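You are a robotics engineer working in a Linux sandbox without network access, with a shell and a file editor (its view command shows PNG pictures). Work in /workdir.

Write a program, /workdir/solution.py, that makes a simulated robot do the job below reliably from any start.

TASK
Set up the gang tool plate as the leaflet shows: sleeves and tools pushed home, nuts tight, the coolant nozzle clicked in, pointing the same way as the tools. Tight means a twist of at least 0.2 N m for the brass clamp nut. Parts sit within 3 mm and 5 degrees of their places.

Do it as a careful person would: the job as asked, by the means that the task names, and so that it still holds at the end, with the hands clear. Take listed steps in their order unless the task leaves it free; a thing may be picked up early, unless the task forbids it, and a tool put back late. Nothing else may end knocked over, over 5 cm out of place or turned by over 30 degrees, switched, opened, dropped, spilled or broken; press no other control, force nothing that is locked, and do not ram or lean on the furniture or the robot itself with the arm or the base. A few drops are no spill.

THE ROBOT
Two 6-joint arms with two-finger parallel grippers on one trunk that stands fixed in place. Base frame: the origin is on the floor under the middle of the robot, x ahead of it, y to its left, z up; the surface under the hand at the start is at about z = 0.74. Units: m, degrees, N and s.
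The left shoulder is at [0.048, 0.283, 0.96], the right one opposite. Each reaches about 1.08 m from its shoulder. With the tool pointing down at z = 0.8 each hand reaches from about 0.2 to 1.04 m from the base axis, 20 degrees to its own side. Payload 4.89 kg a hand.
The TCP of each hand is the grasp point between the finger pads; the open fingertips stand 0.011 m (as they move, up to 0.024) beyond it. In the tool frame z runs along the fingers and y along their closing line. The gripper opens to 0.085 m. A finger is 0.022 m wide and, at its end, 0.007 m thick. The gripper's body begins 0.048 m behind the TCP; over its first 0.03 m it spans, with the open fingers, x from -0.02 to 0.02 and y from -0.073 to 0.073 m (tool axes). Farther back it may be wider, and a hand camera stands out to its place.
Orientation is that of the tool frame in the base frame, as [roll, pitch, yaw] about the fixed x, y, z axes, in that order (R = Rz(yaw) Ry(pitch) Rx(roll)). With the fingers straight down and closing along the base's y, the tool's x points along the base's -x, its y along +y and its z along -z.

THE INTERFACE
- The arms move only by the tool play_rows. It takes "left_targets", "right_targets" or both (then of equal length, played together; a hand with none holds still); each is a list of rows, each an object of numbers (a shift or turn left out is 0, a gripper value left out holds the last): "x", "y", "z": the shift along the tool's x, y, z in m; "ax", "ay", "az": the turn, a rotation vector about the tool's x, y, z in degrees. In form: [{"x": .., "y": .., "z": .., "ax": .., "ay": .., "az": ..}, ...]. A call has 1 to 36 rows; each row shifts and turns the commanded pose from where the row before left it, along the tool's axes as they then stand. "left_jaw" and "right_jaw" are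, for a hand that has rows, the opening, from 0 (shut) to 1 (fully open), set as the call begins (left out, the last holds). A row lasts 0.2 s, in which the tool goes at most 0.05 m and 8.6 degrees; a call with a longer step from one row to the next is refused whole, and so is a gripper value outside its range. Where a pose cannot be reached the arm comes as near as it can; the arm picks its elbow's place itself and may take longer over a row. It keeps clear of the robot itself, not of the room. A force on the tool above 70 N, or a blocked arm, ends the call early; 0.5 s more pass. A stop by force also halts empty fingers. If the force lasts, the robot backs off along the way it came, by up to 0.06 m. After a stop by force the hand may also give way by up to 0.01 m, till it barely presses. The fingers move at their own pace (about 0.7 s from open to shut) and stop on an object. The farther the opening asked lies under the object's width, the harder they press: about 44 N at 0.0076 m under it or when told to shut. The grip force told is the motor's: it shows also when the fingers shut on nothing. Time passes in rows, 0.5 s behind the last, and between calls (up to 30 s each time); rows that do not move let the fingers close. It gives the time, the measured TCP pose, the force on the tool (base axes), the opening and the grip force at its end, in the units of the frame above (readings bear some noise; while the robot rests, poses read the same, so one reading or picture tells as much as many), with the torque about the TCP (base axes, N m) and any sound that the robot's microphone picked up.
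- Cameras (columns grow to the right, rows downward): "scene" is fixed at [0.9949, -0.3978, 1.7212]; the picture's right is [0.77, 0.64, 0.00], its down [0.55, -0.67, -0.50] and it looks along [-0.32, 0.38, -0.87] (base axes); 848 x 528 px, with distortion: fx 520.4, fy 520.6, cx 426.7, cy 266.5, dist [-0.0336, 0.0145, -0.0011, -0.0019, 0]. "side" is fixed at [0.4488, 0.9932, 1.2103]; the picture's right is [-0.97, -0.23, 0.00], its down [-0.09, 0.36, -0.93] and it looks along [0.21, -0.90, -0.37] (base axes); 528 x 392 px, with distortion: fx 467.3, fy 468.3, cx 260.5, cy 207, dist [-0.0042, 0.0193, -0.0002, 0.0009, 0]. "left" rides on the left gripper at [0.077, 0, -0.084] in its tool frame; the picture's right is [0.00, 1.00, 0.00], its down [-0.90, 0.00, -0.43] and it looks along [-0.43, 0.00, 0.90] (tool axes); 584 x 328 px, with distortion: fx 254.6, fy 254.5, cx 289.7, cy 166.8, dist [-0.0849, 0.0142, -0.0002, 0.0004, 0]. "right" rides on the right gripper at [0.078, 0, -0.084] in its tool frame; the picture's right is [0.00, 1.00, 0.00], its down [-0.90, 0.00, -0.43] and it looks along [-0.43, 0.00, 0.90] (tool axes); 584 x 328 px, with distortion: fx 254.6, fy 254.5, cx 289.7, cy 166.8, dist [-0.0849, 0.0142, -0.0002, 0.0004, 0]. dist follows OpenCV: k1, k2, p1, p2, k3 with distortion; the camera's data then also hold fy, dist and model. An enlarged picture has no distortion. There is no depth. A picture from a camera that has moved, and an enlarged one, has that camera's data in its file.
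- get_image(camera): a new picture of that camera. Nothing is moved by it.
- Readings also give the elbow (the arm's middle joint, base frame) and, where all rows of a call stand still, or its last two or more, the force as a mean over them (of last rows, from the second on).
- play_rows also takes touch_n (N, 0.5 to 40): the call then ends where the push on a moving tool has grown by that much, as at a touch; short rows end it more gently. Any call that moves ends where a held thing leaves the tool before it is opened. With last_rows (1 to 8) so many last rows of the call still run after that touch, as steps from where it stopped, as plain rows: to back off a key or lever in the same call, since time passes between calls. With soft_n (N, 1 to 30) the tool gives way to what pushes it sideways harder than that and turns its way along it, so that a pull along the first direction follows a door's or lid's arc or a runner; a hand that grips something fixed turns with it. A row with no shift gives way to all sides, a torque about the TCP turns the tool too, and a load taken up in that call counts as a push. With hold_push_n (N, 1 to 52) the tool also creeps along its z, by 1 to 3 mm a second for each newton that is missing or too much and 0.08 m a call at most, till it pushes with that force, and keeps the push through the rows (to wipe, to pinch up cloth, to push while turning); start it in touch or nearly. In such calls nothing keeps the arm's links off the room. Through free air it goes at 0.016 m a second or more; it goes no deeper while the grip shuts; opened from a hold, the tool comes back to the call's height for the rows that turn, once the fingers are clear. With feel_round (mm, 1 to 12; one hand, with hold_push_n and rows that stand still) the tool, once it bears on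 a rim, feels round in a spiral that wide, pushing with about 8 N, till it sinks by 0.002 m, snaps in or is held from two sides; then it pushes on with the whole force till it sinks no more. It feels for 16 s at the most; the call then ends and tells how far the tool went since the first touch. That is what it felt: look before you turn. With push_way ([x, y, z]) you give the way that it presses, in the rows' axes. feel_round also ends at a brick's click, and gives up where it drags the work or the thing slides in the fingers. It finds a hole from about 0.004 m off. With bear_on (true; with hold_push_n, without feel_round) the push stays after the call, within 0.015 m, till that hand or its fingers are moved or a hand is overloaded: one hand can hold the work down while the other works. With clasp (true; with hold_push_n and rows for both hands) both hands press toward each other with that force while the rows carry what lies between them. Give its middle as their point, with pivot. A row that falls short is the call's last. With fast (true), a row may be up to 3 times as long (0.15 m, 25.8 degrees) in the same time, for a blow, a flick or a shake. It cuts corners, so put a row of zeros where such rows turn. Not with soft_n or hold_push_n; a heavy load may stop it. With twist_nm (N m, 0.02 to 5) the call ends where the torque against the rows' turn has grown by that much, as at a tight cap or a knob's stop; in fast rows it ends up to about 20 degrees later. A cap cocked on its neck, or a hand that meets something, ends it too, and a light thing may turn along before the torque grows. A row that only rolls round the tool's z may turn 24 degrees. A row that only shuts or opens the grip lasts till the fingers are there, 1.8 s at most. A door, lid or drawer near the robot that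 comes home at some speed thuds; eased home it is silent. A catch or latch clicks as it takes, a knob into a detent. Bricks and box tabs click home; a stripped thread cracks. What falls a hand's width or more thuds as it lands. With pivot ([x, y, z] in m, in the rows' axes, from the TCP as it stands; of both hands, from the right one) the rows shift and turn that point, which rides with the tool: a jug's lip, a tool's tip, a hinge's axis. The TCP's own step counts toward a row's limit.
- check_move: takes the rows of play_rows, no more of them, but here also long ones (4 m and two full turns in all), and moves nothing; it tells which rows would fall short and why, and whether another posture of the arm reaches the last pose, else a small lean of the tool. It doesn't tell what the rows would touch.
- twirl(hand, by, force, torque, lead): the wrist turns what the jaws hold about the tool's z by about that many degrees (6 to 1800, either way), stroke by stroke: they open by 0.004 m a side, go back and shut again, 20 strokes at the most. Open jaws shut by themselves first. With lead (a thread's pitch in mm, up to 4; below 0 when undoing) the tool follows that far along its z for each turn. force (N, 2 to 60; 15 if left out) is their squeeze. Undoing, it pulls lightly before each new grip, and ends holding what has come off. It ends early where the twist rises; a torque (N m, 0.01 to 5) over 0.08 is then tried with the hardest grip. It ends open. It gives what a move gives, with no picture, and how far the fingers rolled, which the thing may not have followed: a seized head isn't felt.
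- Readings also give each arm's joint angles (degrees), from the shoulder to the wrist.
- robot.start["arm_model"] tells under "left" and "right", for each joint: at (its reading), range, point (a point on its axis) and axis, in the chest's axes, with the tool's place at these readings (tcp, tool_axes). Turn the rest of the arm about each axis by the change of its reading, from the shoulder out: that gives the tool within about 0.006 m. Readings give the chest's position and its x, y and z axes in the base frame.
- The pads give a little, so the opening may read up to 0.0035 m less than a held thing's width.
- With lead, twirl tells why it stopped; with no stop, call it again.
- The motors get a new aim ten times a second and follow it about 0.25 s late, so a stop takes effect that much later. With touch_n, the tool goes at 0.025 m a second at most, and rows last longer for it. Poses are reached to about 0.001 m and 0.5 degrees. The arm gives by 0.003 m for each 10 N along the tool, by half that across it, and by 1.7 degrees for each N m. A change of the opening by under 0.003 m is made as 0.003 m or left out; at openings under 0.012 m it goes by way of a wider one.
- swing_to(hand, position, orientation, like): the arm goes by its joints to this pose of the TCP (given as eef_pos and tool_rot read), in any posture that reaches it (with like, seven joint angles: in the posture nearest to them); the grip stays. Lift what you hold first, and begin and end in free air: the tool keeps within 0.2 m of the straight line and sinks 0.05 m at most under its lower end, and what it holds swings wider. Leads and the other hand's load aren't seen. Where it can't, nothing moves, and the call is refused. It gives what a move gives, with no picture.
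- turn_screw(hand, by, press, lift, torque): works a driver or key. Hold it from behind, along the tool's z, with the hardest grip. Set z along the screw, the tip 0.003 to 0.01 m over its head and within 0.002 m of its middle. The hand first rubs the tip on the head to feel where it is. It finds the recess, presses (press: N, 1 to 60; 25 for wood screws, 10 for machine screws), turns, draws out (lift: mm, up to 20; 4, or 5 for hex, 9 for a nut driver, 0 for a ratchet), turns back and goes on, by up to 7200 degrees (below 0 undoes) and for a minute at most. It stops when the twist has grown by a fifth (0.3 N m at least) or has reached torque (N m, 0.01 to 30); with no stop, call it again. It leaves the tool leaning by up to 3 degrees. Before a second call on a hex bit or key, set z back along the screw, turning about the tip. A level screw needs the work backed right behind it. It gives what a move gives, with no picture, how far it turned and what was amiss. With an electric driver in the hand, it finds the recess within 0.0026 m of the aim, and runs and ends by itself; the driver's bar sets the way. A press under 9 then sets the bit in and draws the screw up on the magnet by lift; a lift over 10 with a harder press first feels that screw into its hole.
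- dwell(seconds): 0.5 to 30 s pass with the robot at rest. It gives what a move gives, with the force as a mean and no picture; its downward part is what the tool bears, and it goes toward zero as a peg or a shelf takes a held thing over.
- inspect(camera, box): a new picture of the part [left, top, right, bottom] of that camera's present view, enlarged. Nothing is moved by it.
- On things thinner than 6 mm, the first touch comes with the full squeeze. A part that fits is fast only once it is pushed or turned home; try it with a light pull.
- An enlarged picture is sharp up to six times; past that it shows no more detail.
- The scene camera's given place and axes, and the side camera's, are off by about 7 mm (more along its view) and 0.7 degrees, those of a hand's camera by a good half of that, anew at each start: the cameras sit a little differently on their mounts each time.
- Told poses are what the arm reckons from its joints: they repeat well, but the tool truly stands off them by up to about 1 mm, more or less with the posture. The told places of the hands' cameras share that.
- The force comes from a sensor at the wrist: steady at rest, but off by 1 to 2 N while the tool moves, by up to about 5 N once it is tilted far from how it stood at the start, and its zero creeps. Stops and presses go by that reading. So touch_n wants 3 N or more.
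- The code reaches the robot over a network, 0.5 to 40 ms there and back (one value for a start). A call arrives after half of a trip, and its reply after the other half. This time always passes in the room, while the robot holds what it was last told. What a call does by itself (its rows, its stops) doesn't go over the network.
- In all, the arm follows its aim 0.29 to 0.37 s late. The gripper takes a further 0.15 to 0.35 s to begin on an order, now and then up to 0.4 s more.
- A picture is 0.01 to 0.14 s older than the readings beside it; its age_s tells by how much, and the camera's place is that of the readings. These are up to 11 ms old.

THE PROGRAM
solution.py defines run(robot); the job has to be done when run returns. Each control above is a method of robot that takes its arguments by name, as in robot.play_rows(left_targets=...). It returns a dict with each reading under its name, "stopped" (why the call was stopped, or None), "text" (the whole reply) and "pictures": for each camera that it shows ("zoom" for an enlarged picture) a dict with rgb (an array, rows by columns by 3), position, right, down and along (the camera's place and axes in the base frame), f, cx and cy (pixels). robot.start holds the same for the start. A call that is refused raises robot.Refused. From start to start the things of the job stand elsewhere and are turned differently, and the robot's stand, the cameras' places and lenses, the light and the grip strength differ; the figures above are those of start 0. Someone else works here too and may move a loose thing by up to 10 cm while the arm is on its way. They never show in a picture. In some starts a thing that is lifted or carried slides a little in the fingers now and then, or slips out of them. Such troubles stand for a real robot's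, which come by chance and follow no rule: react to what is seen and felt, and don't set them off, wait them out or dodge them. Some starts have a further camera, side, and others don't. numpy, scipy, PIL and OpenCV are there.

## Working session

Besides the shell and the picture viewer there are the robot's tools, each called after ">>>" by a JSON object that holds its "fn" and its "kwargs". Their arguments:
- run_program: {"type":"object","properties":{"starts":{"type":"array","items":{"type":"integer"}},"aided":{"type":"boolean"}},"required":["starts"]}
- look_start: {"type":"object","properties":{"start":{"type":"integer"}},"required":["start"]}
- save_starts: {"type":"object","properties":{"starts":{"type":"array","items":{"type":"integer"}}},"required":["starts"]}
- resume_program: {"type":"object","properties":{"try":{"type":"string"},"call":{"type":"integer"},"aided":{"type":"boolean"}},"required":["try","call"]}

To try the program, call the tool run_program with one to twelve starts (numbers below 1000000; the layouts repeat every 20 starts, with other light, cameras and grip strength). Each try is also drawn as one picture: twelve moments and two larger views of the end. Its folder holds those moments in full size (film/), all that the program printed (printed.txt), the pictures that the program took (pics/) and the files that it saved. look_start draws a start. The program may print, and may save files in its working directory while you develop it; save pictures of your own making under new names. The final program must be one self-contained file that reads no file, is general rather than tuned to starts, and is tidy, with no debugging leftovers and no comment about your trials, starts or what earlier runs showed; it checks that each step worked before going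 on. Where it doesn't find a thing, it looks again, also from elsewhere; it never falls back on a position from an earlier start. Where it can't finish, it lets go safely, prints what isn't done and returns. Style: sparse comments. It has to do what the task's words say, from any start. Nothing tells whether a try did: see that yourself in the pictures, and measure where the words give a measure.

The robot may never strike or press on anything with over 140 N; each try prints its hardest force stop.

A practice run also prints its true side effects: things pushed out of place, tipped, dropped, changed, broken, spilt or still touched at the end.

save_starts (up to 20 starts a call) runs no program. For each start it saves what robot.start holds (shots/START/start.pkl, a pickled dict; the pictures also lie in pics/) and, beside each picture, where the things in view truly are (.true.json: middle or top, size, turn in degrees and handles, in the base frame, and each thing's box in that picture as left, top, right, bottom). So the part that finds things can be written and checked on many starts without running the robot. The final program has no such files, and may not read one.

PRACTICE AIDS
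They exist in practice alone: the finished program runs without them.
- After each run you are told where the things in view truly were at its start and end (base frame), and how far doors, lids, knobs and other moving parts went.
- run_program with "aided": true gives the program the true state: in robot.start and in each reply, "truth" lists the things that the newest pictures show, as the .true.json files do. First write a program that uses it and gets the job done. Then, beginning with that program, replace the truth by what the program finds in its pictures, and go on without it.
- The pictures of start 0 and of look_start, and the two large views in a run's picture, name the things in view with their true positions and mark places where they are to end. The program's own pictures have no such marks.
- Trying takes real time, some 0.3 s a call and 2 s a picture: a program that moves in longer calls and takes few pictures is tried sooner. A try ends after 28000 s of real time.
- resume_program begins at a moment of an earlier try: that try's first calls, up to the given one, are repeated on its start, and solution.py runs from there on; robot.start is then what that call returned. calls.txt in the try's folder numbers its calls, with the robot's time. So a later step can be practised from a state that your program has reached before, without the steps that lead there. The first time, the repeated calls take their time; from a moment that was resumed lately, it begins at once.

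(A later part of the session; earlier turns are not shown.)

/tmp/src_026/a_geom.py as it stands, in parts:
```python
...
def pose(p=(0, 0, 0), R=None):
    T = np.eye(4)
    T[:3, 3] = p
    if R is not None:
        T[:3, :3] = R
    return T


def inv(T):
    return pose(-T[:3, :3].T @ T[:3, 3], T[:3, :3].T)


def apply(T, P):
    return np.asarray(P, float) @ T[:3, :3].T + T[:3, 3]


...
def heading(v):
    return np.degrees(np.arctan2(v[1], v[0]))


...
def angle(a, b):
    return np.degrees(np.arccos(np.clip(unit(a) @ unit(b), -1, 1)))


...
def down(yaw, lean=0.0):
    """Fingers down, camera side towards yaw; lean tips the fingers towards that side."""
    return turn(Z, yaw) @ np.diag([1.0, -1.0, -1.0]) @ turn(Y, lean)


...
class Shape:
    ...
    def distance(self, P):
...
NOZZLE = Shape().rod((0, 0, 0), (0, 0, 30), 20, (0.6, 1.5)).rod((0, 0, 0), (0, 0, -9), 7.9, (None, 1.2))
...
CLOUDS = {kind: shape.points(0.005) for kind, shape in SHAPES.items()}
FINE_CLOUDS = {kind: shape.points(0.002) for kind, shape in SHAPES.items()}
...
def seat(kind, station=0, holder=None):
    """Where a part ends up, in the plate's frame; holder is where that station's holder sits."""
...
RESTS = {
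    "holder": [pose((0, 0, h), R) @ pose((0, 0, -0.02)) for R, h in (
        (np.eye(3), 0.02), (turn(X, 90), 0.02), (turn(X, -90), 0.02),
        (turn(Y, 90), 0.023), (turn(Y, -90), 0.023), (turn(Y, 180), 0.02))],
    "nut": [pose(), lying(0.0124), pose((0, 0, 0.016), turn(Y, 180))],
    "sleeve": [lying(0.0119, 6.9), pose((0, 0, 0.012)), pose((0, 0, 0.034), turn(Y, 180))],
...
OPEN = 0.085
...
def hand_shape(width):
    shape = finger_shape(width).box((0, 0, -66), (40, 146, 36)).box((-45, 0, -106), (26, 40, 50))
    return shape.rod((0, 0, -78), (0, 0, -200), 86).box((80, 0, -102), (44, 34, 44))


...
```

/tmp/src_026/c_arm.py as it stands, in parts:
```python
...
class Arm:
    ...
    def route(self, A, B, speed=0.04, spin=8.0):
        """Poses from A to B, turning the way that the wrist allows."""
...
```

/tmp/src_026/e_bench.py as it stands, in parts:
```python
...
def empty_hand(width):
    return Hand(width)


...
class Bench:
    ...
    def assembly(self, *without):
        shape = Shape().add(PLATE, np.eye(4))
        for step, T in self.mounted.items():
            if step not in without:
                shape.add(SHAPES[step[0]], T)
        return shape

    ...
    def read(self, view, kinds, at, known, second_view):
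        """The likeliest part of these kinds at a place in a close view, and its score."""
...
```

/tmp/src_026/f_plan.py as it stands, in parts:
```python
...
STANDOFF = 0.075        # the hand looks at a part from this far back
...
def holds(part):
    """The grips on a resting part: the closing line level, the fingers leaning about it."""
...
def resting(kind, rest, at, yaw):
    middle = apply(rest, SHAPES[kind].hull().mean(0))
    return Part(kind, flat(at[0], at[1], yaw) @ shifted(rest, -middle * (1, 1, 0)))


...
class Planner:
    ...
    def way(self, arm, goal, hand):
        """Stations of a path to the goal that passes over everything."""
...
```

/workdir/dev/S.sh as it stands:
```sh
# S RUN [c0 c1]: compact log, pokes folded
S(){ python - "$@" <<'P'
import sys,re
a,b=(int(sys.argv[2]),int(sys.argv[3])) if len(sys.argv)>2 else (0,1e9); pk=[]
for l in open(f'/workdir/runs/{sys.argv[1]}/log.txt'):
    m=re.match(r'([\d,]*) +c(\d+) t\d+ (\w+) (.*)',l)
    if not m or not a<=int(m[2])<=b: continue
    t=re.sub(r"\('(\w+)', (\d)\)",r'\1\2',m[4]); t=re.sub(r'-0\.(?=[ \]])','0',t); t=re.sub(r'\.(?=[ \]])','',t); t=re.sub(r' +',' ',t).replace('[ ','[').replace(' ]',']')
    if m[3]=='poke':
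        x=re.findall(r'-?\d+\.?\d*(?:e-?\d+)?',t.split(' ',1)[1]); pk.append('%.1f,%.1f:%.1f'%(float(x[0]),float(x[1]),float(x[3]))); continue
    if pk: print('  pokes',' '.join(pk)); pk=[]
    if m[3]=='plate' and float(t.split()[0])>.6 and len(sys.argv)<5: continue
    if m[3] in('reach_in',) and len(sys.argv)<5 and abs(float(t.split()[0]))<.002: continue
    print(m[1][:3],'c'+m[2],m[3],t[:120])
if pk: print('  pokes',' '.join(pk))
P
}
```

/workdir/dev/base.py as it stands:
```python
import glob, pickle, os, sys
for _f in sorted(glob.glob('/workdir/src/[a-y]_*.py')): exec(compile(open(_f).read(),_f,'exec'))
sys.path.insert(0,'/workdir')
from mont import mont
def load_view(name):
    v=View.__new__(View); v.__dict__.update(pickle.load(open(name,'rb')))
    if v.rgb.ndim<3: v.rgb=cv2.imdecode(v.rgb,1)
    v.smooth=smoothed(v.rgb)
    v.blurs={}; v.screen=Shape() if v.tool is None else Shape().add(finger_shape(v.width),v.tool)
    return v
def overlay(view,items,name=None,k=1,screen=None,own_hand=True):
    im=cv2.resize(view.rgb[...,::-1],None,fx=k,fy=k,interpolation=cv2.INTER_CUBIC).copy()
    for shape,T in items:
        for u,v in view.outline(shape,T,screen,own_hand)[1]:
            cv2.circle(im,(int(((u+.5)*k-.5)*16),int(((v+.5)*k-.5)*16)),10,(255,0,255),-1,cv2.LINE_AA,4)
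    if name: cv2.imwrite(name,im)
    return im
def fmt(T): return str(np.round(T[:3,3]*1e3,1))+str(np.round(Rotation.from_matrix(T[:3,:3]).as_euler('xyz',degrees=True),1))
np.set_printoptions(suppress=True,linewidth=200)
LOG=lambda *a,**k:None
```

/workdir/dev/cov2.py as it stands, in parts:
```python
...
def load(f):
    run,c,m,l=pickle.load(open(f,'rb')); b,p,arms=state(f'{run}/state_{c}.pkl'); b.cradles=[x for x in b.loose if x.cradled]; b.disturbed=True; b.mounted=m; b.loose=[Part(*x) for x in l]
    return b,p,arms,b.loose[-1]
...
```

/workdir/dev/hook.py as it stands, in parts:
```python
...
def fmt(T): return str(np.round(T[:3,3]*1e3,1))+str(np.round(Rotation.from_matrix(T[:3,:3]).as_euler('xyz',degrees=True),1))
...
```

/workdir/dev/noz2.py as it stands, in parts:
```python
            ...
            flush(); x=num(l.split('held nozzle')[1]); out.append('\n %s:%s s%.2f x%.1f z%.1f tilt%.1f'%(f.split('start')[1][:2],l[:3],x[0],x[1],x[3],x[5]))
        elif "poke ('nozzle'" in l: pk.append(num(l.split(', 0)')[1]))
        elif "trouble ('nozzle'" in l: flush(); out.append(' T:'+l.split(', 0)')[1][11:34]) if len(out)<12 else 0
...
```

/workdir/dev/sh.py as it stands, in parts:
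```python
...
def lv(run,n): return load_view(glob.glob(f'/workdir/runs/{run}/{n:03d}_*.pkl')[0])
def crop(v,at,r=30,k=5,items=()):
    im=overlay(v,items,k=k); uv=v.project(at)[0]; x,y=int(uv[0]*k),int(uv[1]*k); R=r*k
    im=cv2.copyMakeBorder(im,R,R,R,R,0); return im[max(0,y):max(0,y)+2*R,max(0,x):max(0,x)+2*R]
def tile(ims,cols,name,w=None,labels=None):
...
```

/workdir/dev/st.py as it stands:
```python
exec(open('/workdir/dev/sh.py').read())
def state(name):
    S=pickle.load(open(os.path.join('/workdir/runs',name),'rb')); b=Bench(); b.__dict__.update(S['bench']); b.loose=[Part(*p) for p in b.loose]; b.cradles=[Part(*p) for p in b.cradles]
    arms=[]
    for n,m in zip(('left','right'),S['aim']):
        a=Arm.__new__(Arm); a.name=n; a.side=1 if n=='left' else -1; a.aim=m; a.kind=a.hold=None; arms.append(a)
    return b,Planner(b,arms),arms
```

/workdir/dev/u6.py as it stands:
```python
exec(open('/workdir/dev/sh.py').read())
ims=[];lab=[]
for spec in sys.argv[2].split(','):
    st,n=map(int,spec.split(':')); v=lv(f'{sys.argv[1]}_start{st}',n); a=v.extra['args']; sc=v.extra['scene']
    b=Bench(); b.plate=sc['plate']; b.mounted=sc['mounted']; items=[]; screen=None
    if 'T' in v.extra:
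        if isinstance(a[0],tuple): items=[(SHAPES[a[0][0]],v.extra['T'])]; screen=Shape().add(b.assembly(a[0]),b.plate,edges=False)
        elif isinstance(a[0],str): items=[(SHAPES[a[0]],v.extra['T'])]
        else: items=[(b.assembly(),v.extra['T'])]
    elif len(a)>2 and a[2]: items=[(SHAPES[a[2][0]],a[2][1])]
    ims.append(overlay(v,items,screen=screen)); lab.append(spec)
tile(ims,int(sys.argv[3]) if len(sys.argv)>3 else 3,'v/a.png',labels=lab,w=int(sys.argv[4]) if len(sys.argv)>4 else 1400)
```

```bash
cd /workdir && python dev/u6.py 026 60:203,60:206,60:207,60:208,60:210,56:211 3 1700; . dev/S.sh; S 026_start56 750 830
```

```text
209 c752 held nozzle 0.663 [0.3 0 0.4][0 0 0]
  pokes 0.2,-0.4:3.3 -0.1,-0.4:4.5 0.3,-0.4:8.1
 c761 push nozzle 10 [0.3 -0.3 0.8][-0.3 0.2 0.1] [-0.5 0.4 12.1] False
 c762 push nozzle 14 [0.3 -0.3 0.7][-0.3 0.2 0.1] [-1.1 0.6 14.1] False
 c763 push nozzle 18 [0.3 -0.3 0.7][-0.3 0.2 0.1] [-0.9 0.8 16.4] False
 c764 push nozzle 22 [0.1 -0.3 -0.9][-0.2 0.3 0.1] [0.3 0.2 16.8] True
 c765 push nozzle 0 [0 -0.3 -0.8][-0.1 0.2 0.1] [0.7 -0.1 4.9] True
 c766 push nozzle 0 [0.1 -0.3 -0.8][0.1 0.2 0.1] [2.5 -1 0.5] True
212 c770 measure nozzle0 0.742 0.815 [-0.1 0.1 -0.6][1.3 0.4 6]
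 c770 trouble nozzle0 the nozzle isn't home
214 c774 measure nozzle0 0.947 0.803 [0 0.1 -0.7][-1.1 -0.8 1]
215 c777 plate 0.583 [0.5 -0.7 0][0 0 -0.1]
 c783 closed nozzle 0.0197 [-0.1 0 0.6][0 -0.3 0]
 c785 push nozzle 0 [-0.4 -0.1 0][0.5 0.1 0.1] [-0.6 -3.4 -0.3] True
 c786 push nozzle 0 [-0.3 -0.1 0][0.4 0.3 0.1] [0.5 -1 -0.2] True
217 c790 measure nozzle0 0.716 0.743 [0 0 -0.5][0 0.1 0]
219 c793 measure sleeve0 0.932 0.921 [0 0.1 -0.9][0 0 0]
220 c793 measure red0 0.457 0.975 [0 0.3 0.3][0.4 0 0]
221 c793 measure nut0 0.94 0.775 [0.2 0 -0.5][0 0.1 0]
223 c795 measure sleeve1 0.851 0.982 [0 -0.1 -0.5][0 0 0]
224 c795 measure yellow1 0.515 0.944 [0 0.1 -0.6][-0.2 -0.1 0]
225 c795 measure nut1 0.908 0.801 [0 0.1 -0.6][0 0 0]
227 c797 measure sleeve2 0.865 0.915 [0 0 -0.7][0.1 0 0]
228 c797 measure blue2 0.578 1 [0 0.3 0.5][0.2 -0.1 0]
229 c797 measure nut2 0.901 0.86 [0 0 -1.1][0 0 0]
231 c799 measure sleeve3 0.879 0.93 [0 0 -0.9][0.2 0 0]
232 c799 measure green3 0.739 0.948 [0 0.3 0.4][0.3 0 0]
233 c799 measure nut3 0.862 0.802 [0 0 -1.4][0 0 0]
235 c801 measure nozzle0 0.324 0.551 [0.1 -0.2 -0.3][0.2 0.1 -11.7]
237 c803 measure nozzle0 0.393 0.546 [0.1 -0.2 -0.2][0.6 0.4 -10.7]
238 c805 plate 0.417 [0.5 0.1 0][0 0 -0.1]
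 c812 closed nozzle 0.02 [0.1 0 -0.4][0 0 0]
 c814 push nozzle 0 [0.1 0.1 -0.1][0.4 0.2 0.1] [0.3 -1.5 0.1] True
 c815 push nozzle 0 [0.1 0.1 -0.1][0.4 0.2 0.1] [-0.1 -1.6 0.3] True
239 c819 plate 0.585 [1.1 -0.4 0][0 0 0]
240 c819 measure nozzle0 0.635 0.685 [0.2 0 1.2][0 0.2 0]
242 c822 measure sleeve0 0.958 0.922 [0 0 -1][0.1 0 0]
243 c822 measure red0 0.483 0.96 [0 0.2 0.3][0.2 0 0]
244 c822 measure nut0 0.958 0.807 [0.2 0 -0.6][0 0.1 0]
246 c824 measure sleeve1 0.882 0.983 [0 -0.1 -0.5][0 0 0]
247 c824 measure yellow1 0.459 0.942 [0 0 -0.7][0.1 0 0]
248 c824 measure nut1 0.879 0.827 [0.1 0 -0.4][0 0 0]
250 c826 measure sleeve2 0.888 0.905 [0 -0.1 -0.8][0.1 0 0]
251 c826 measure blue2 0.477 0.941 [0 0.3 -0.5][0.2 -0.1 0]
252 c826 measure nut2 0.887 0.812 [0 0 -1.2][0 0 0]
254 c828 measure sleeve3 0.971 0.937 [0 0.1 -0.6][0.2 0 0]
255 c828 measure green3 0.773 0.948 [0 0.2 0.5][0.2 0 0]
256 c828 measure nut3 0.896 0.811 [0 0 -0.6][0 0 0]
258 c830 measure nozzle0 0.543 0.716 [0 -0.4 -0.6][3.5 0 3.2]
```

View /workdir/v/a.png

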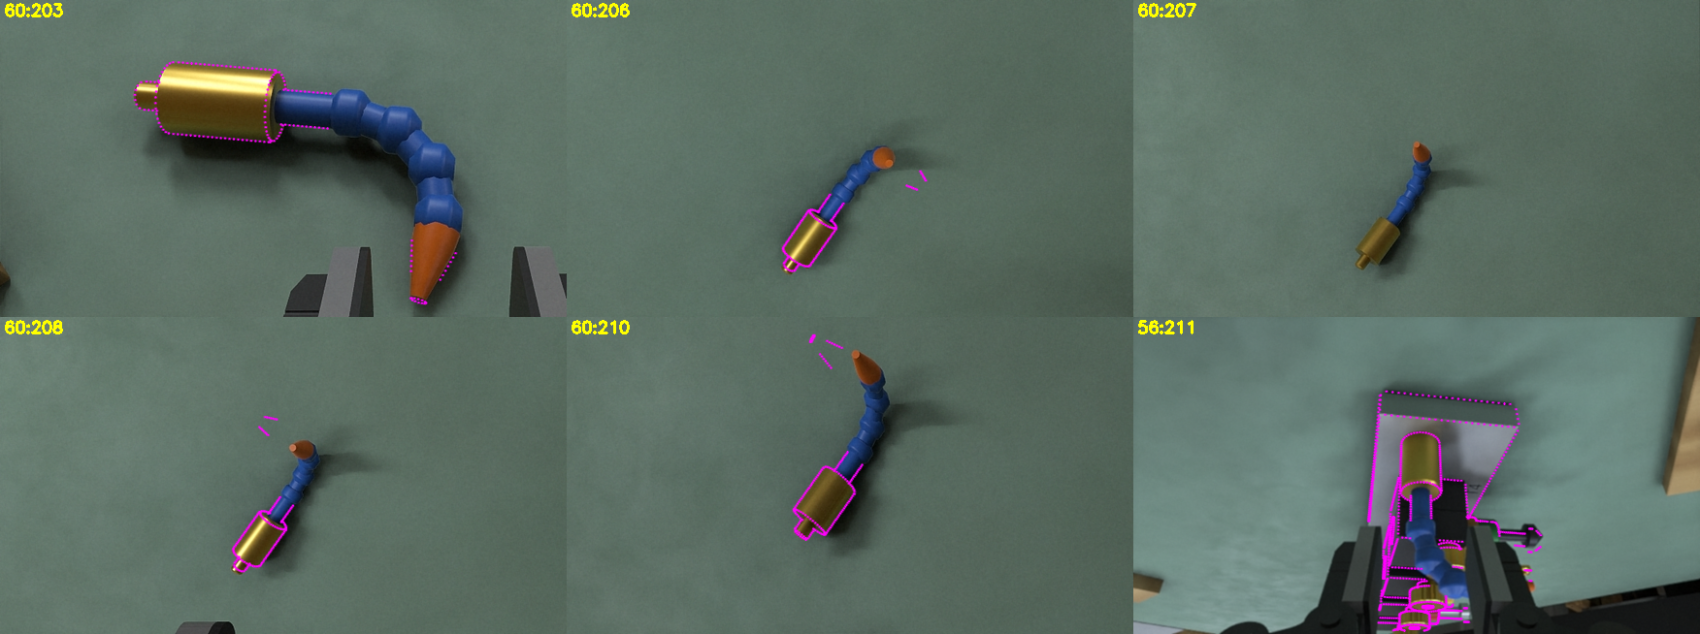

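```bash
cd /workdir && python dev/u6.py 026 56:212,56:214,56:235,56:237,56:240,56:258 3 1750; grep -h "measure ('nozzle" runs/02[56]_*/log.txt | awk '$7>0.3' | sed -E 's/ +/ /g; s/.*, 0\) //' | paste - - 
```

```text
0.98 0.741 [0.2 0. 0.1][-2.1 -1.1 -0.4]	0.951 0.796 [0. 0.1 0.1][-0.6 -0.9 0.5]
0.953 0.752 [-0. -0. 0.2][-0. 0.1 -0. ]	0.732 0.672 [-0. -0.1 -0.7][-0. 0.2 0.4]
0.952 0.892 [0.2 0.2 0.2][ 1.1 -0.5 -0.1]	0.884 0.719 [ 0.2 -0. 3.2][-1.4 -1.3 -0.5]
0.974 0.857 [-0.3 -0.1 0.3][-1.4 0.7 0.3]	0.938 0.808 [ 0.1 -0.1 -0.4][0.2 0.5 0.6]
0.878 0.782 [-0. -0. -0.4][-0. -0. 0.]	0.881 0.8 [ 0.2 -0.1 -0. ][-0.1 -0.8 0.8]
0.852 0.764 [ 0.1 0. -0. ][-1.9 -0.6 -0.2]	0.893 0.807 [ 0.1 -0.2 -0.1][-0.3 -0.9 0. ]
0.937 0.808 [0. 0. 0.3][-0. 0. -0.]	0.839 0.767 [ 0.2 0.1 -0.5][-1.1 -0.9 0.3]
0.924 0.797 [ 0. 0. -0.4][-0. 0. -0.]	0.938 0.815 [ 0.2 -0.1 -0.8][-0.3 -0.2 0.5]
0.864 0.825 [ 0. -0. 1.6][-0. -0. 0.]	0.94 0.799 [-0.1 -0. 0.5][ 0.3 -0.5 1.3]
0.903 0.727 [0.1 0.1 0.2][-3.6 -1.2 -0.3]	0.754 0.791 [-0.1 -0.1 -0.7][-0.4 -0.2 0.2]
0.947 0.704 [-0. 0. 0.1][-2.8 -0.6 -0.3]	0.804 0.798 [-0. -0. -0.7][ 0.6 -0.4 1.4]
0.907 0.743 [ 0.1 0. -0.4][-0.1 0.1 -0. ]	0.872 0.734 [-0.2 0.1 0.7][-0. 1.9 -0.9]
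0.742 0.815 [-0.1 0.1 -0.6][1.3 0.4 6. ]	0.947 0.803 [-0. 0.1 -0.7][-1.1 -0.8 1. ]
0.716 0.743 [ 0. -0. -0.5][-0. 0.1 -0. ]	0.324 0.551 [ 0.1 -0.2 -0.3][ 0.2 0.1 -11.7]
0.393 0.546 [ 0.1 -0.2 -0.2][ 0.6 0.4 -10.7]	0.635 0.685 [0.2 0. 1.2][-0. 0.2 -0. ]
0.543 0.716 [ 0. -0.4 -0.6][3.5 0. 3.2]	0.878 0.754 [ 0. -0. 0.6][-0. 0. -0.]
0.403 0.456 [ 0.1 -0.5 -0.6][ -0.1 -0.4 -29.6]	0.428 0.451 [ 0. -0.4 -0.4][ -0.4 -0.2 -30.5]
0.944 0.773 [ 0.2 -0.2 1.8][ 1.9 0.1 -0.3]	0.584 0.548 [ 0.2 -0.3 -0.3][ 1. -0.5 14.3]
0.653 0.557 [ 0.1 -0.2 -0.4][ 1.1 -0.5 14.4]	0.945 0.742 [ 0. -0. 2.6][0. 0.1 0. ]
0.509 0.661 [ 0. -0.6 -0.5][2.9 0.4 2.4]	0.777 0.78 [ 0. 0. -0.1][ 0. -0.1 -0. ]
0.822 0.811 [ 0.1 -0. -0.5][-1.3 -1.2 0.5]	0.87 0.801 [ 0. 0. -0.][-0. 0.1 -0. ]
0.84 0.757 [-0.3 -0.2 -0.1][-0.1 -0.4 0.6]	0.789 0.755 [-0. 0. 0.1][-0.1 0.1 -0. ]
0.946 0.804 [-0.1 -0. -0.9][-0.2 -0.7 0.5]	0.87 0.799 [-0.1 0. 0.5][-0. 0.1 -0. ]
0.958 0.802 [-0.1 0.1 -0.2][ 0.2 -0.3 0.1]	0.835 0.752 [ 0. 0.1 -0.4][0.2 0.1 0. ]
0.907 0.597 [ 0.1 0.3 -0.2][-1.1 -0.7 0.1]	0.746 0.779 [0. 0. 0.7][-0.1 0. -0. ]
0.825 0.807 [-0. -0.1 0.5][-0.8 -0.9 0.2]	
```

View /workdir/v/a.png

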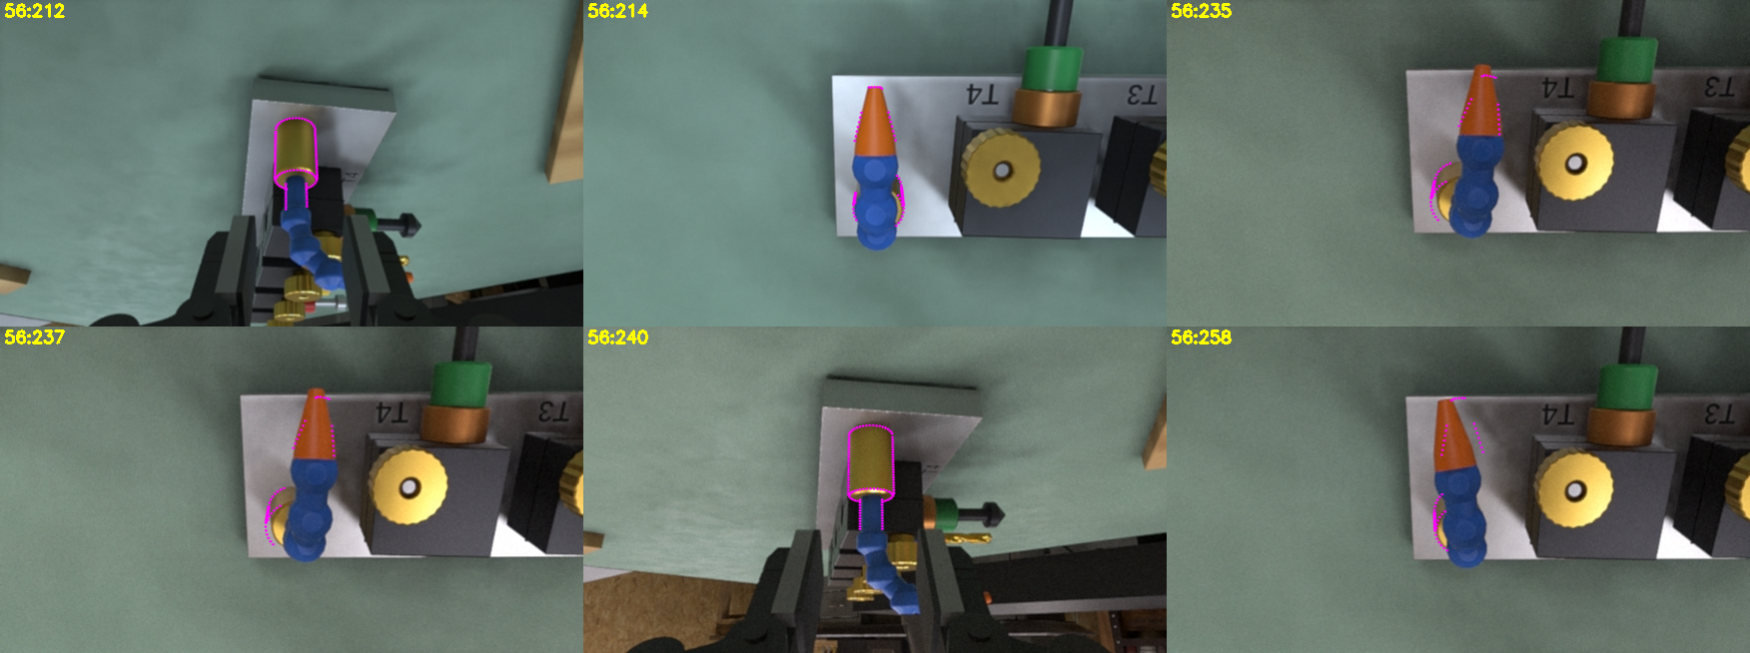

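```bash
cd /workdir && . dev/S.sh; S 026_start62 850 950 v | grep -vE "measure (sle|red|yel|blu|gre|nut)" | grep -vE "^2(6[5-9]|7[0-9]|9[0-9]) .*plate"; S 026_start56 764 792 v; sed -n '765,793p' runs/026_start56/calls.txt | cut -c1-170
```

```text
257 c850 identify ['nozzle'] [0.637 0.402 0.749] nozzle[572.7 400.1 750][90.6 8.2 85.8]0.74 0.888
258 c854 near nozzle 0.885 [0.4 0 0][0 0.1 0.3]
 c860 reach_in -0.00043 None
 c861 closed nozzle 0.0195 [-1.3 0 -0.2][0 -0.3 0]
259 c865 held nozzle 0.741 [-0.1 0 0][-0.1 0 0.1]
260 c865 plate 0.76 [0.4 -0.5 0][0 0 -0.1]
  pokes -0.2,-0.4:0.2 -0.1,-0.3:2.9 0.1,-0.4:3.4 -0.0,-1.0:8.6
 c875 push nozzle 0 [0.1 -0.7 0.2][-0.3 0.1 0.1] [-1.4 -1 8.5] True
 c876 push nozzle 0 [0.2 -0.8 0.2][-0.1 0 0] [1 0 1] True
261 c880 plate 0.644 [0.1 -0.1 0][0 0 0]
262 c880 measure nozzle0 0.878 0.754 [0 0 0.6][0 0 0]
263 c883 plate 0.685 [-0.1 0.1 0][0 0 0]
280 c891 measure nozzle0 0.403 0.456 [0.1 -0.5 -0.6][-0.1 -0.4 -29.6]
281 c893 plate 0.712 [0.1 0.1 0][0 0 0]
282 c893 measure nozzle0 0.428 0.451 [0 -0.4 -0.4][-0.4 -0.2 -30.5]
283 c895 plate 0.421 [0.4 0.2 0][0 0 0]
 c901 reach_in -0.00029 None
 c902 closed nozzle 0.02 [0.2 0 -0.2][0 0 0]
 c904 push nozzle 0 [0 -0.7 0][-0.1 0 0.2] [-4.4 0.9 1.4] True
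 c905 push nozzle 0 [0.1 -0.8 0][-0.1 0.1 0.1] [-4 0 -0.3] True
284 c909 plate 0.623 [-0.1 -0.1 0][0 0 -0.2]
285 c909 measure nozzle0 0.944 0.773 [0.2 -0.2 1.8][1.9 0.1 -0.3]
286 c912 plate 0.71 [-0.2 -0.3 0][0 0 -0.1]
302 c921 plate 0.643 [0.1 0.1 0][0 0 0]
303 c921 measure nozzle0 0.584 0.548 [0.2 -0.3 -0.3][1 -0.5 14.3]
304 c923 plate 0.705 [0.2 0.4 0][0 0 0]
305 c923 measure nozzle0 0.653 0.557 [0.1 -0.2 -0.4][1.1 -0.5 14.4]
306 c925 plate 0.635 [-0.7 -0.1 0][0 0 0]
 c928 reach_in -0.000364 None
 c929 closed nozzle 0.02 [0.1 0 -0.2][0 0 0]
 c931 push nozzle 0 [0.1 -0.2 -0.6][0.2 -0.1 0.1] [-1 0.1 -0.5] True
 c932 push nozzle 0 [0.1 -0.2 -0.6][0.2 -0.1 0.1] [-1 -0.1 -0.5] True
307 c936 plate 0.645 [0.1 -0.2 0][0 0 -0.2]
308 c936 measure nozzle0 0.945 0.742 [0 0 2.6][0 0.1 0]
309 c939 plate 0.712 [0.4 -0.4 0][0 0 -0.1]
313 c941 plate 0.688 [-0.1 0 0][0 0 0.1]
317 c943 plate 0.685 [0 0.1 0][0 0 0.1]
321 c945 plate 0.721 [0 0 0][0 0 0.1]
325 c947 plate 0.656 [0 0.2 0][0 0 0.1]
326 c947 measure nozzle0 0.509 0.661 [0 -0.6 -0.5][2.9 0.4 2.4]
 c764 push nozzle 22 [0.1 -0.3 -0.9][-0.2 0.3 0.1] [0.3 0.2 16.8] True
 c765 push nozzle 0 [0 -0.3 -0.8][-0.1 0.2 0.1] [0.7 -0.1 4.9] True
 c766 push nozzle 0 [0.1 -0.3 -0.8][0.1 0.2 0.1] [2.5 -1 0.5] True
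211 c770 plate 0.643 [-0.7 0.1 0][0 0 -0.1]
212 c770 measure nozzle0 0.742 0.815 [-0.1 0.1 -0.6][1.3 0.4 6]
 c770 trouble nozzle0 the nozzle isn't home
213 c774 plate 0.69 [0.5 -0.4 0][0 0 0.2]
214 c774 measure nozzle0 0.947 0.803 [0 0.1 -0.7][-1.1 -0.8 1]
215 c777 plate 0.583 [0.5 -0.7 0][0 0 -0.1]
 c782 reach_in 0.000477 None
 c783 closed nozzle 0.0197 [-0.1 0 0.6][0 -0.3 0]
 c785 push nozzle 0 [-0.4 -0.1 0][0.5 0.1 0.1] [-0.6 -3.4 -0.3] True
 c786 push nozzle 0 [-0.3 -0.1 0][0.4 0.3 0.1] [0.5 -1 -0.2] True
216 c790 plate 0.635 [0.7 -0.1 0][0 0 -0.1]
217 c790 measure nozzle0 0.716 0.743 [0 0 -0.5][0 0.1 0]
765 1931.3 s play_rows
766 1932.4 s play_rows
767 1933.7 s play_rows
768 1935.0 s play_rows
769 1936.1 s play_rows
770 1936.1 s inspect
771 1943.5 s play_rows
772 1943.5 s get_image
773 1945.5 s play_rows
774 1945.5 s inspect
775 1951.4 s play_rows
776 1957.5 s play_rows
777 1957.5 s inspect
778 1959.8 s play_rows
779 1961.1 s play_rows
780 1962.4 s play_rows
781 1964.7 s play_rows
782 1966.3 s play_rows
783 1967.8 s play_rows
784 1968.9 s play_rows
785 1970.0 s play_rows
786 1970.9 s play_rows
787 1972.2 s play_rows
788 1973.7 s play_rows
789 1974.7 s play_rows
790 1974.8 s inspect
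791 1977.2 s play_rows
792 1981.9 s play_rows
793 1981.9 s inspect
```

```bash
cd /workdir && python dev/u6.py 026 62:259,62:262,62:280,62:283,62:285,62:303,62:306,62:308,62:326 3 1600
```

```text
(no output)
```

View /workdir/v/a.png

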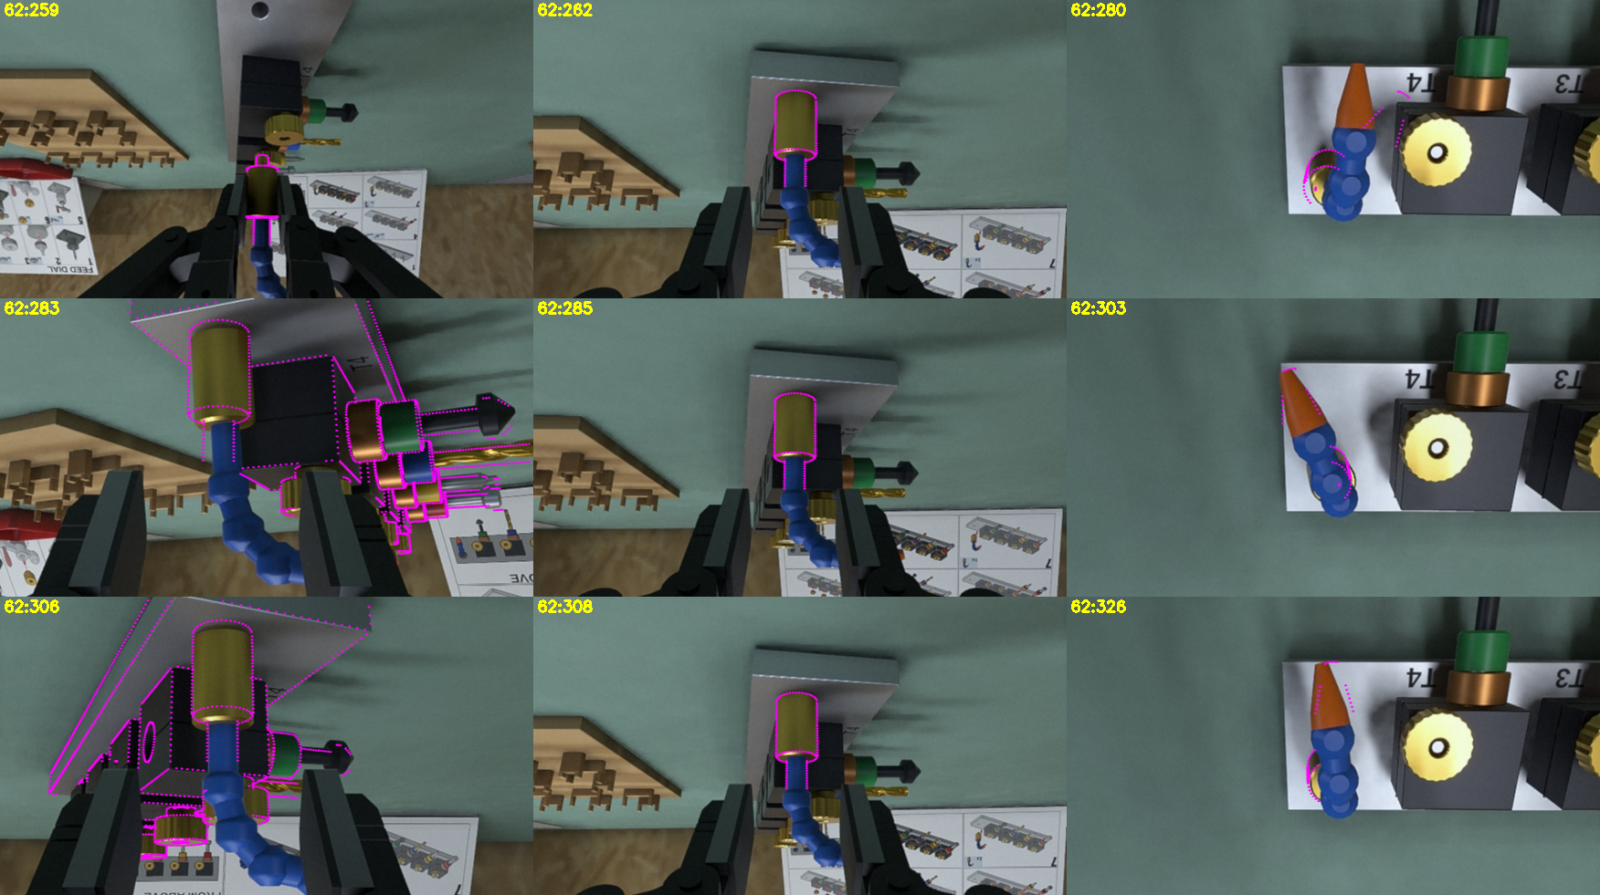

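```bash
cd /workdir && cat > /tmp/t.py <<'E'
exec(open('/workdir/dev/sh.py').read())
ims=[];lab=[]
for spec in '026:62:280 026:56:235 026:56:214 026:62:326'.split():
    r,st,n=spec.split(':'); v=lv(f'{r}_start{st}',int(n)); sc=v.extra['scene']; b=Bench(); b.plate=sc['plate']; b.mounted=sc['mounted']; g=b.seat('nozzle',0)
    print(spec,(apply(inv(g),v.eye)*1e3).round(0),fmt(inv(v.told)@v.T))
    ims.append(crop(v,apply(g,(0.015,0,.04)),110,2,[(NOZZLE,g),(b.assembly(('nozzle',0)),b.plate)])); lab.append(spec)
tile(ims,4,'v/a.png',labels=lab)
E
python /tmp/t.py
```

```text
026:62:280 [ 57.  -5. 218.] [ 1.8 -1.1  0.5][-0.   0.2 -0.1]
026:56:235 [ 56.  -3. 221.] [ 2.   0.1 -2.1][0.  0.1 0.4]
026:56:214 [ 59.   3. 223.] [-2.1 -1.8 -4. ][ 0.1  0.  -0. ]
026:62:326 [ 57.  -2. 219.] [ 1.8 -1.1  0.5][-0.   0.2 -0.1]
```

View /workdir/v/a.png

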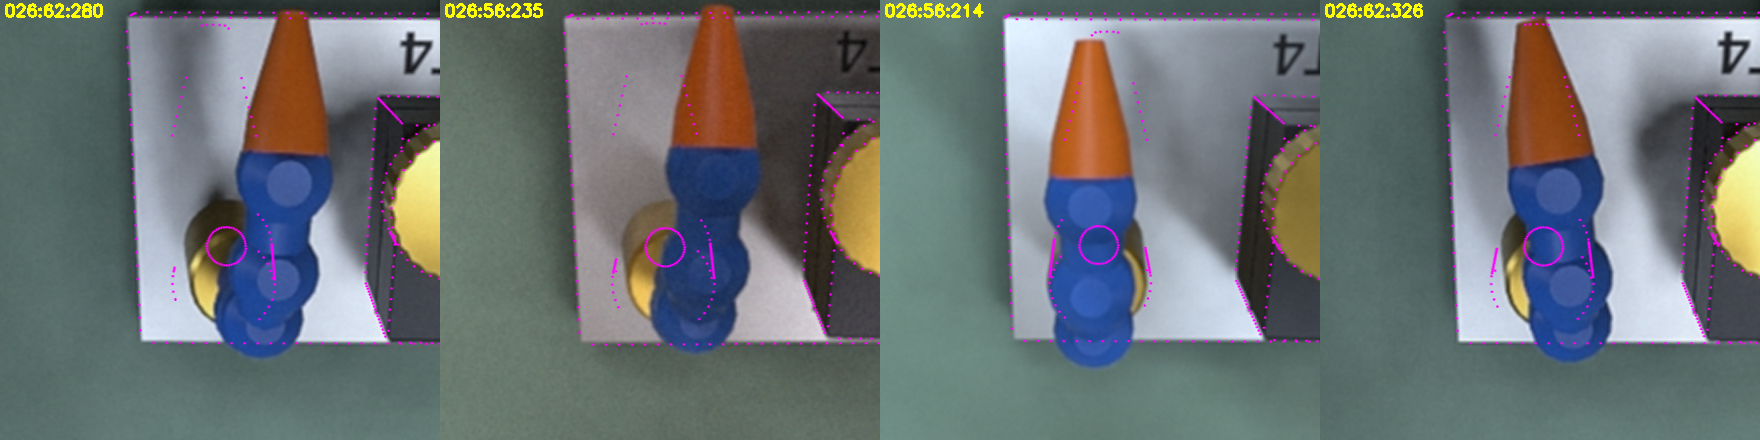

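```bash
cd /workdir && cat > /tmp/t.py <<'E'
exec(open('/workdir/dev/sh.py').read())
for f in sorted(glob.glob('/workdir/runs/02[1-6]_*/log.txt')):
    o=[]
    for l in open(f):
        if "measure ('nozzle" in l and float(l.split(', 0)')[1].split()[0])>.3:
            v=load_view(glob.glob(f[:-7]+l[:3]+'_*.pkl')[0]); sc=v.extra['scene']; g=sc['plate']@seat('nozzle'); H=inv(g)@v.tool
            if H[2,2]>-.9: o.append('lean %.0f dir %.0f cam%+d z%.0f'%(90-angle(H[:3,2],-Z),heading(H[:3,2]),np.sign(H[2,0]),apply(H,(0,0,STANDOFF))[2]*1e3))
            else: o.append(l[l.rindex('['):].strip().replace('  ',' '))
        if "poke ('nozzle" in l: last=l
        if "push nozzle" in l and last: o.append('F'+last[last.rindex('[')-3:].strip().replace('  ',' ')); last=None
    if o: print(f[15:25].replace('_start',':'),*o[:8])
hose=FINE_CLOUDS['nozzle']; hose=hose[hose[:,2]>.04]
for h in holds(resting('nozzle',RESTS['nozzle'][0],(0,0),0)):
    if h.width>.015 and h.G[2,2]<-.4: print('%.0f'%(90-angle(h.G[:3,2],-Z)),np.sign(h.G[0,2]),[round(hand_shape(w).distance(apply(h.G,hose)).min()*1e3,1) for w in (.02,.028,.035)])
E
python /tmp/t.py
```

```text
21:20 lean 46 dir -82 cam-1 z18 [-0.4 -1.3 0.6]
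21:24 lean 45 dir -82 cam-1 z21 [-2. -1.5 -1. ] lean 45 dir -82 cam-1 z32 [0.9 0.7 0.8]
21:25 lean 45 dir -82 cam-1 z22 [-1. -0.4 0.7]
21:27 lean 46 dir -83 cam-1 z29 [-0.7 -0.8 1.4]
21:29 lean 45 dir -83 cam-1 z23 [-0.6 -1.  0.3]
21:31 lean 46 dir -82 cam-1 z37 [-1.  1.5 -0.1] lean 50 dir -82 cam-1 z26 [-1.2 1.8 -0.8] lean 50 dir -82 cam-1 z26 [-2.3 -1. -2.2] lean 50 dir -82 cam-1 z26 [-2.8 -2.1 -3.8]
21:38 lean 44 dir -82 cam-1 z28 [-1.3 -0.2 0.9]
21:39 lean 52 dir -82 cam-1 z15 [-1. -0.8 0.4]
22:24 F24 [ 2.5 0.4 17.4] lean 44 dir -82 cam-1 z28 [-1.1 -0.3 0.8]
22:31 F36 [-4.7 0.7 34.3] lean 52 dir -83 cam-1 z30 [ 0.1 -0.2 -0.2]
24:39 [0.1 0.1 0.8]
25:42 F24 [ 0.8 4. 20.9] lean 45 dir -82 cam-1 z27 [-0.6 -0.9 0.5]
25:43 F24 [-7.8 -1.9 21.5] lean 45 dir -83 cam-1 z29 [-0.  0.2 0.4]
25:46 F24 [-6.9 -5.2 23.5] lean 44 dir -82 cam-1 z28 [-1.4 -1.3 -0.5] lean 45 dir -82 cam-1 z33 [0.2 0.5 0.6]
25:48 F24 [-5.7 1.6 13.2] lean 52 dir -82 cam-1 z30 [-0.1 -0.8 0.8]
25:50 F24 [-4.4 3.6 18.3] lean 52 dir -82 cam-1 z30 [-0.3 -0.9 0. ]
25:52 F24 [-3.7 -0.9 17.1] lean 45 dir -82 cam-1 z29 [-1.1 -0.9 0.3]
25:53 F24 [-6.1 5. 24.7] lean 52 dir -82 cam-1 z29 [-0.3 -0.2 0.5]
25:54 F24 [-4.7 2.1 21. ] lean 45 dir -82 cam-1 z30 [ 0.3 -0.5 1.3]
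25:55 F24 [-1.6 1.7 21.6] lean 45 dir -82 cam-1 z29 [-0.4 -0.2 0.2]
25:57 F24 [-6.8 -5.2 17.9] lean 45 dir -82 cam-1 z29 [ 0.6 -0.4 1.4]
26:41 F24 [-2.8 -0.7 23.6] lean 39 dir -82 cam-1 z27 [-0.  1.9 -0.9]
26:56 F24 [-1.9 2. 15.8] lean 58 dir -82 cam-1 z31 [-1.1 -0.8 1. ] lean 46 dir -82 cam-1 z29 [ 0.2  0.1 -11.7] [ 0.6  0.4 -10.7] lean 45 dir -82 cam-1 z29 [3.5 0. 3.2]
26:62 F36 [ 2.  0.5 37.2] lean 45 dir -82 cam-1 z28 [ -0.1 -0.4 -29.6] [ -0.4 -0.2 -30.5] lean 45 dir -82 cam-1 z29 [ 1. -0.5 14.3] [ 1.1 -0.5 14.4] lean 45 dir -82 cam-1 z28
26:65 F24 [-7.7 2.4 25.8] lean 45 dir -83 cam-1 z28 [-1.3 -1.2 0.5]
26:67 F24 [-3.7 0.3 20.9] lean 45 dir -82 cam-1 z28 [-0.1 -0.4 0.6]
26:71 F24 [-4.5 -2.3 18. ] lean 45 dir -82 cam-1 z29 [-0.2 -0.7 0.5]
26:74 F24 [-6.1 -1.6 18.6] lean 45 dir -83 cam-1 z29 [ 0.2 -0.3 0.1]
26:78 F24 [-6.4 2. 23.1] lean 44 dir -82 cam-1 z27 [-1.1 -0.7 0.1]
26:79 F24 [-5.3 2.9 18.4] lean 45 dir -82 cam-1 z30 [-0.8 -0.9 0.2]
30 -1.0 [np.float64(10.4), np.float64(12.9), np.float64(15.7)]
45 -1.0 [np.float64(8.2), np.float64(11.3), np.float64(14.3)]
52 -1.0 [np.float64(7.1), np.float64(10.5), np.float64(13.5)]
30 1.0 [np.float64(10.4), np.float64(12.9), np.float64(15.7)]
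58 -1.0 [np.float64(5.7), np.float64(8.9), np.float64(12.0)]
```

```bash
cd /workdir && cat > /tmp/t.py <<'E'
exec(open('/workdir/dev/st.py').read())
for f in sorted(glob.glob('/workdir/runs/02[56]_*/log.txt')):
    L=open(f).read().split('\n'); run=f.split('/')[-2]
    for i,l in enumerate(L[:-2]):
        if "measure ('nozzle" in l and float(l.split(', 0)')[1].split()[0])>.3 and ' plate ' in L[i+1] and 'sleeve' in L[i+2]:
            v,w=lv(run,int(l[:3])),lv(run,int(L[i+1][:3])); sc=v.extra['scene']
            last=sorted(glob.glob(f[:-7]+'state_*.pkl'),key=lambda s:int(s.split('_')[-1][:-4]))[-1]; b,p,arms=state(last); b.plate=sc['plate']; b.mounted=w.extra['scene']['mounted']; b.loose=[]
            cal=pickle.load(open(last,'rb'))['cal']; who=lambda u:int(np.argmin([abs(inv(u.told)@u.T-c).max() for c in cal]))
            arm=arms[who(v)]; arm.aim=v.tool; same=who(v)==who(w)
            goal=w.tool if same else pose((0.42, 0.56 * arm.side, 1.08), down(180))
            st=[arm.aim]+p.way(arm,goal,empty_hand(OPEN if same else .028)); P=apply(b.seat('nozzle',0),CLOUDS['nozzle'])
            poses=[T for A,B in zip(st,st[1:]) for T in arm.route(A,B,0.003,1)]
            print(run,l[:3],same,len(st),[round(min(hand_shape(x).distance(apply(inv(T),P)).min() for T in poses)*1e3,1) for x in (.028,.055,OPEN)])
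E
python /tmp/t.py
```

```text
025_start42 206 True 4 [np.float64(-2.5), np.float64(-3.1), np.float64(3.4)]
025_start43 215 False 4 [np.float64(39.7), np.float64(44.1), np.float64(52.9)]
025_start46 217 False 4 [np.float64(40.1), np.float64(44.6), np.float64(53.3)]
025_start46 238 False 4 [np.float64(40.3), np.float64(44.7), np.float64(53.8)]
025_start48 206 False 4 [np.float64(33.9), np.float64(38.0), np.float64(46.6)]
025_start50 260 True 4 [np.float64(-1.9), np.float64(1.0), np.float64(13.7)]
025_start52 204 False 4 [np.float64(39.6), np.float64(43.9), np.float64(52.7)]
025_start53 244 True 4 [np.float64(-3.5), np.float64(-3.5), np.float64(2.3)]
025_start54 266 False 4 [np.float64(38.9), np.float64(43.3), np.float64(52.3)]
025_start55 225 False 4 [np.float64(40.5), np.float64(44.9), np.float64(53.7)]
025_start57 259 True 4 [np.float64(-3.0), np.float64(-3.5), np.float64(2.5)]
026_start41 218 False 4 [np.float64(46.7), np.float64(51.5), np.float64(60.6)]
026_start56 217 True 4 [np.float64(-3.4), np.float64(-3.2), np.float64(1.5)]
026_start56 240 True 4 [np.float64(-3.2), np.float64(-3.5), np.float64(2.1)]
026_start62 262 True 4 [np.float64(-2.9), np.float64(-3.0), np.float64(3.1)]
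026_start62 285 True 4 [np.float64(-3.1), np.float64(-2.9), np.float64(2.6)]
026_start62 308 True 4 [np.float64(-3.2), np.float64(-3.3), np.float64(2.8)]
026_start65 204 False 4 [np.float64(41.2), np.float64(45.4), np.float64(54.0)]
026_start67 212 False 4 [np.float64(39.6), np.float64(44.0), np.float64(52.8)]
026_start71 208 True 4 [np.float64(-2.8), np.float64(-3.4), np.float64(3.2)]
026_start74 228 False 4 [np.float64(39.4), np.float64(43.6), np.float64(52.2)]
026_start78 217 False 4 [np.float64(40.0), np.float64(44.5), np.float64(53.2)]
026_start79 213 True 4 [np.float64(-3.5), np.float64(-3.4), np.float64(4.3)]
```

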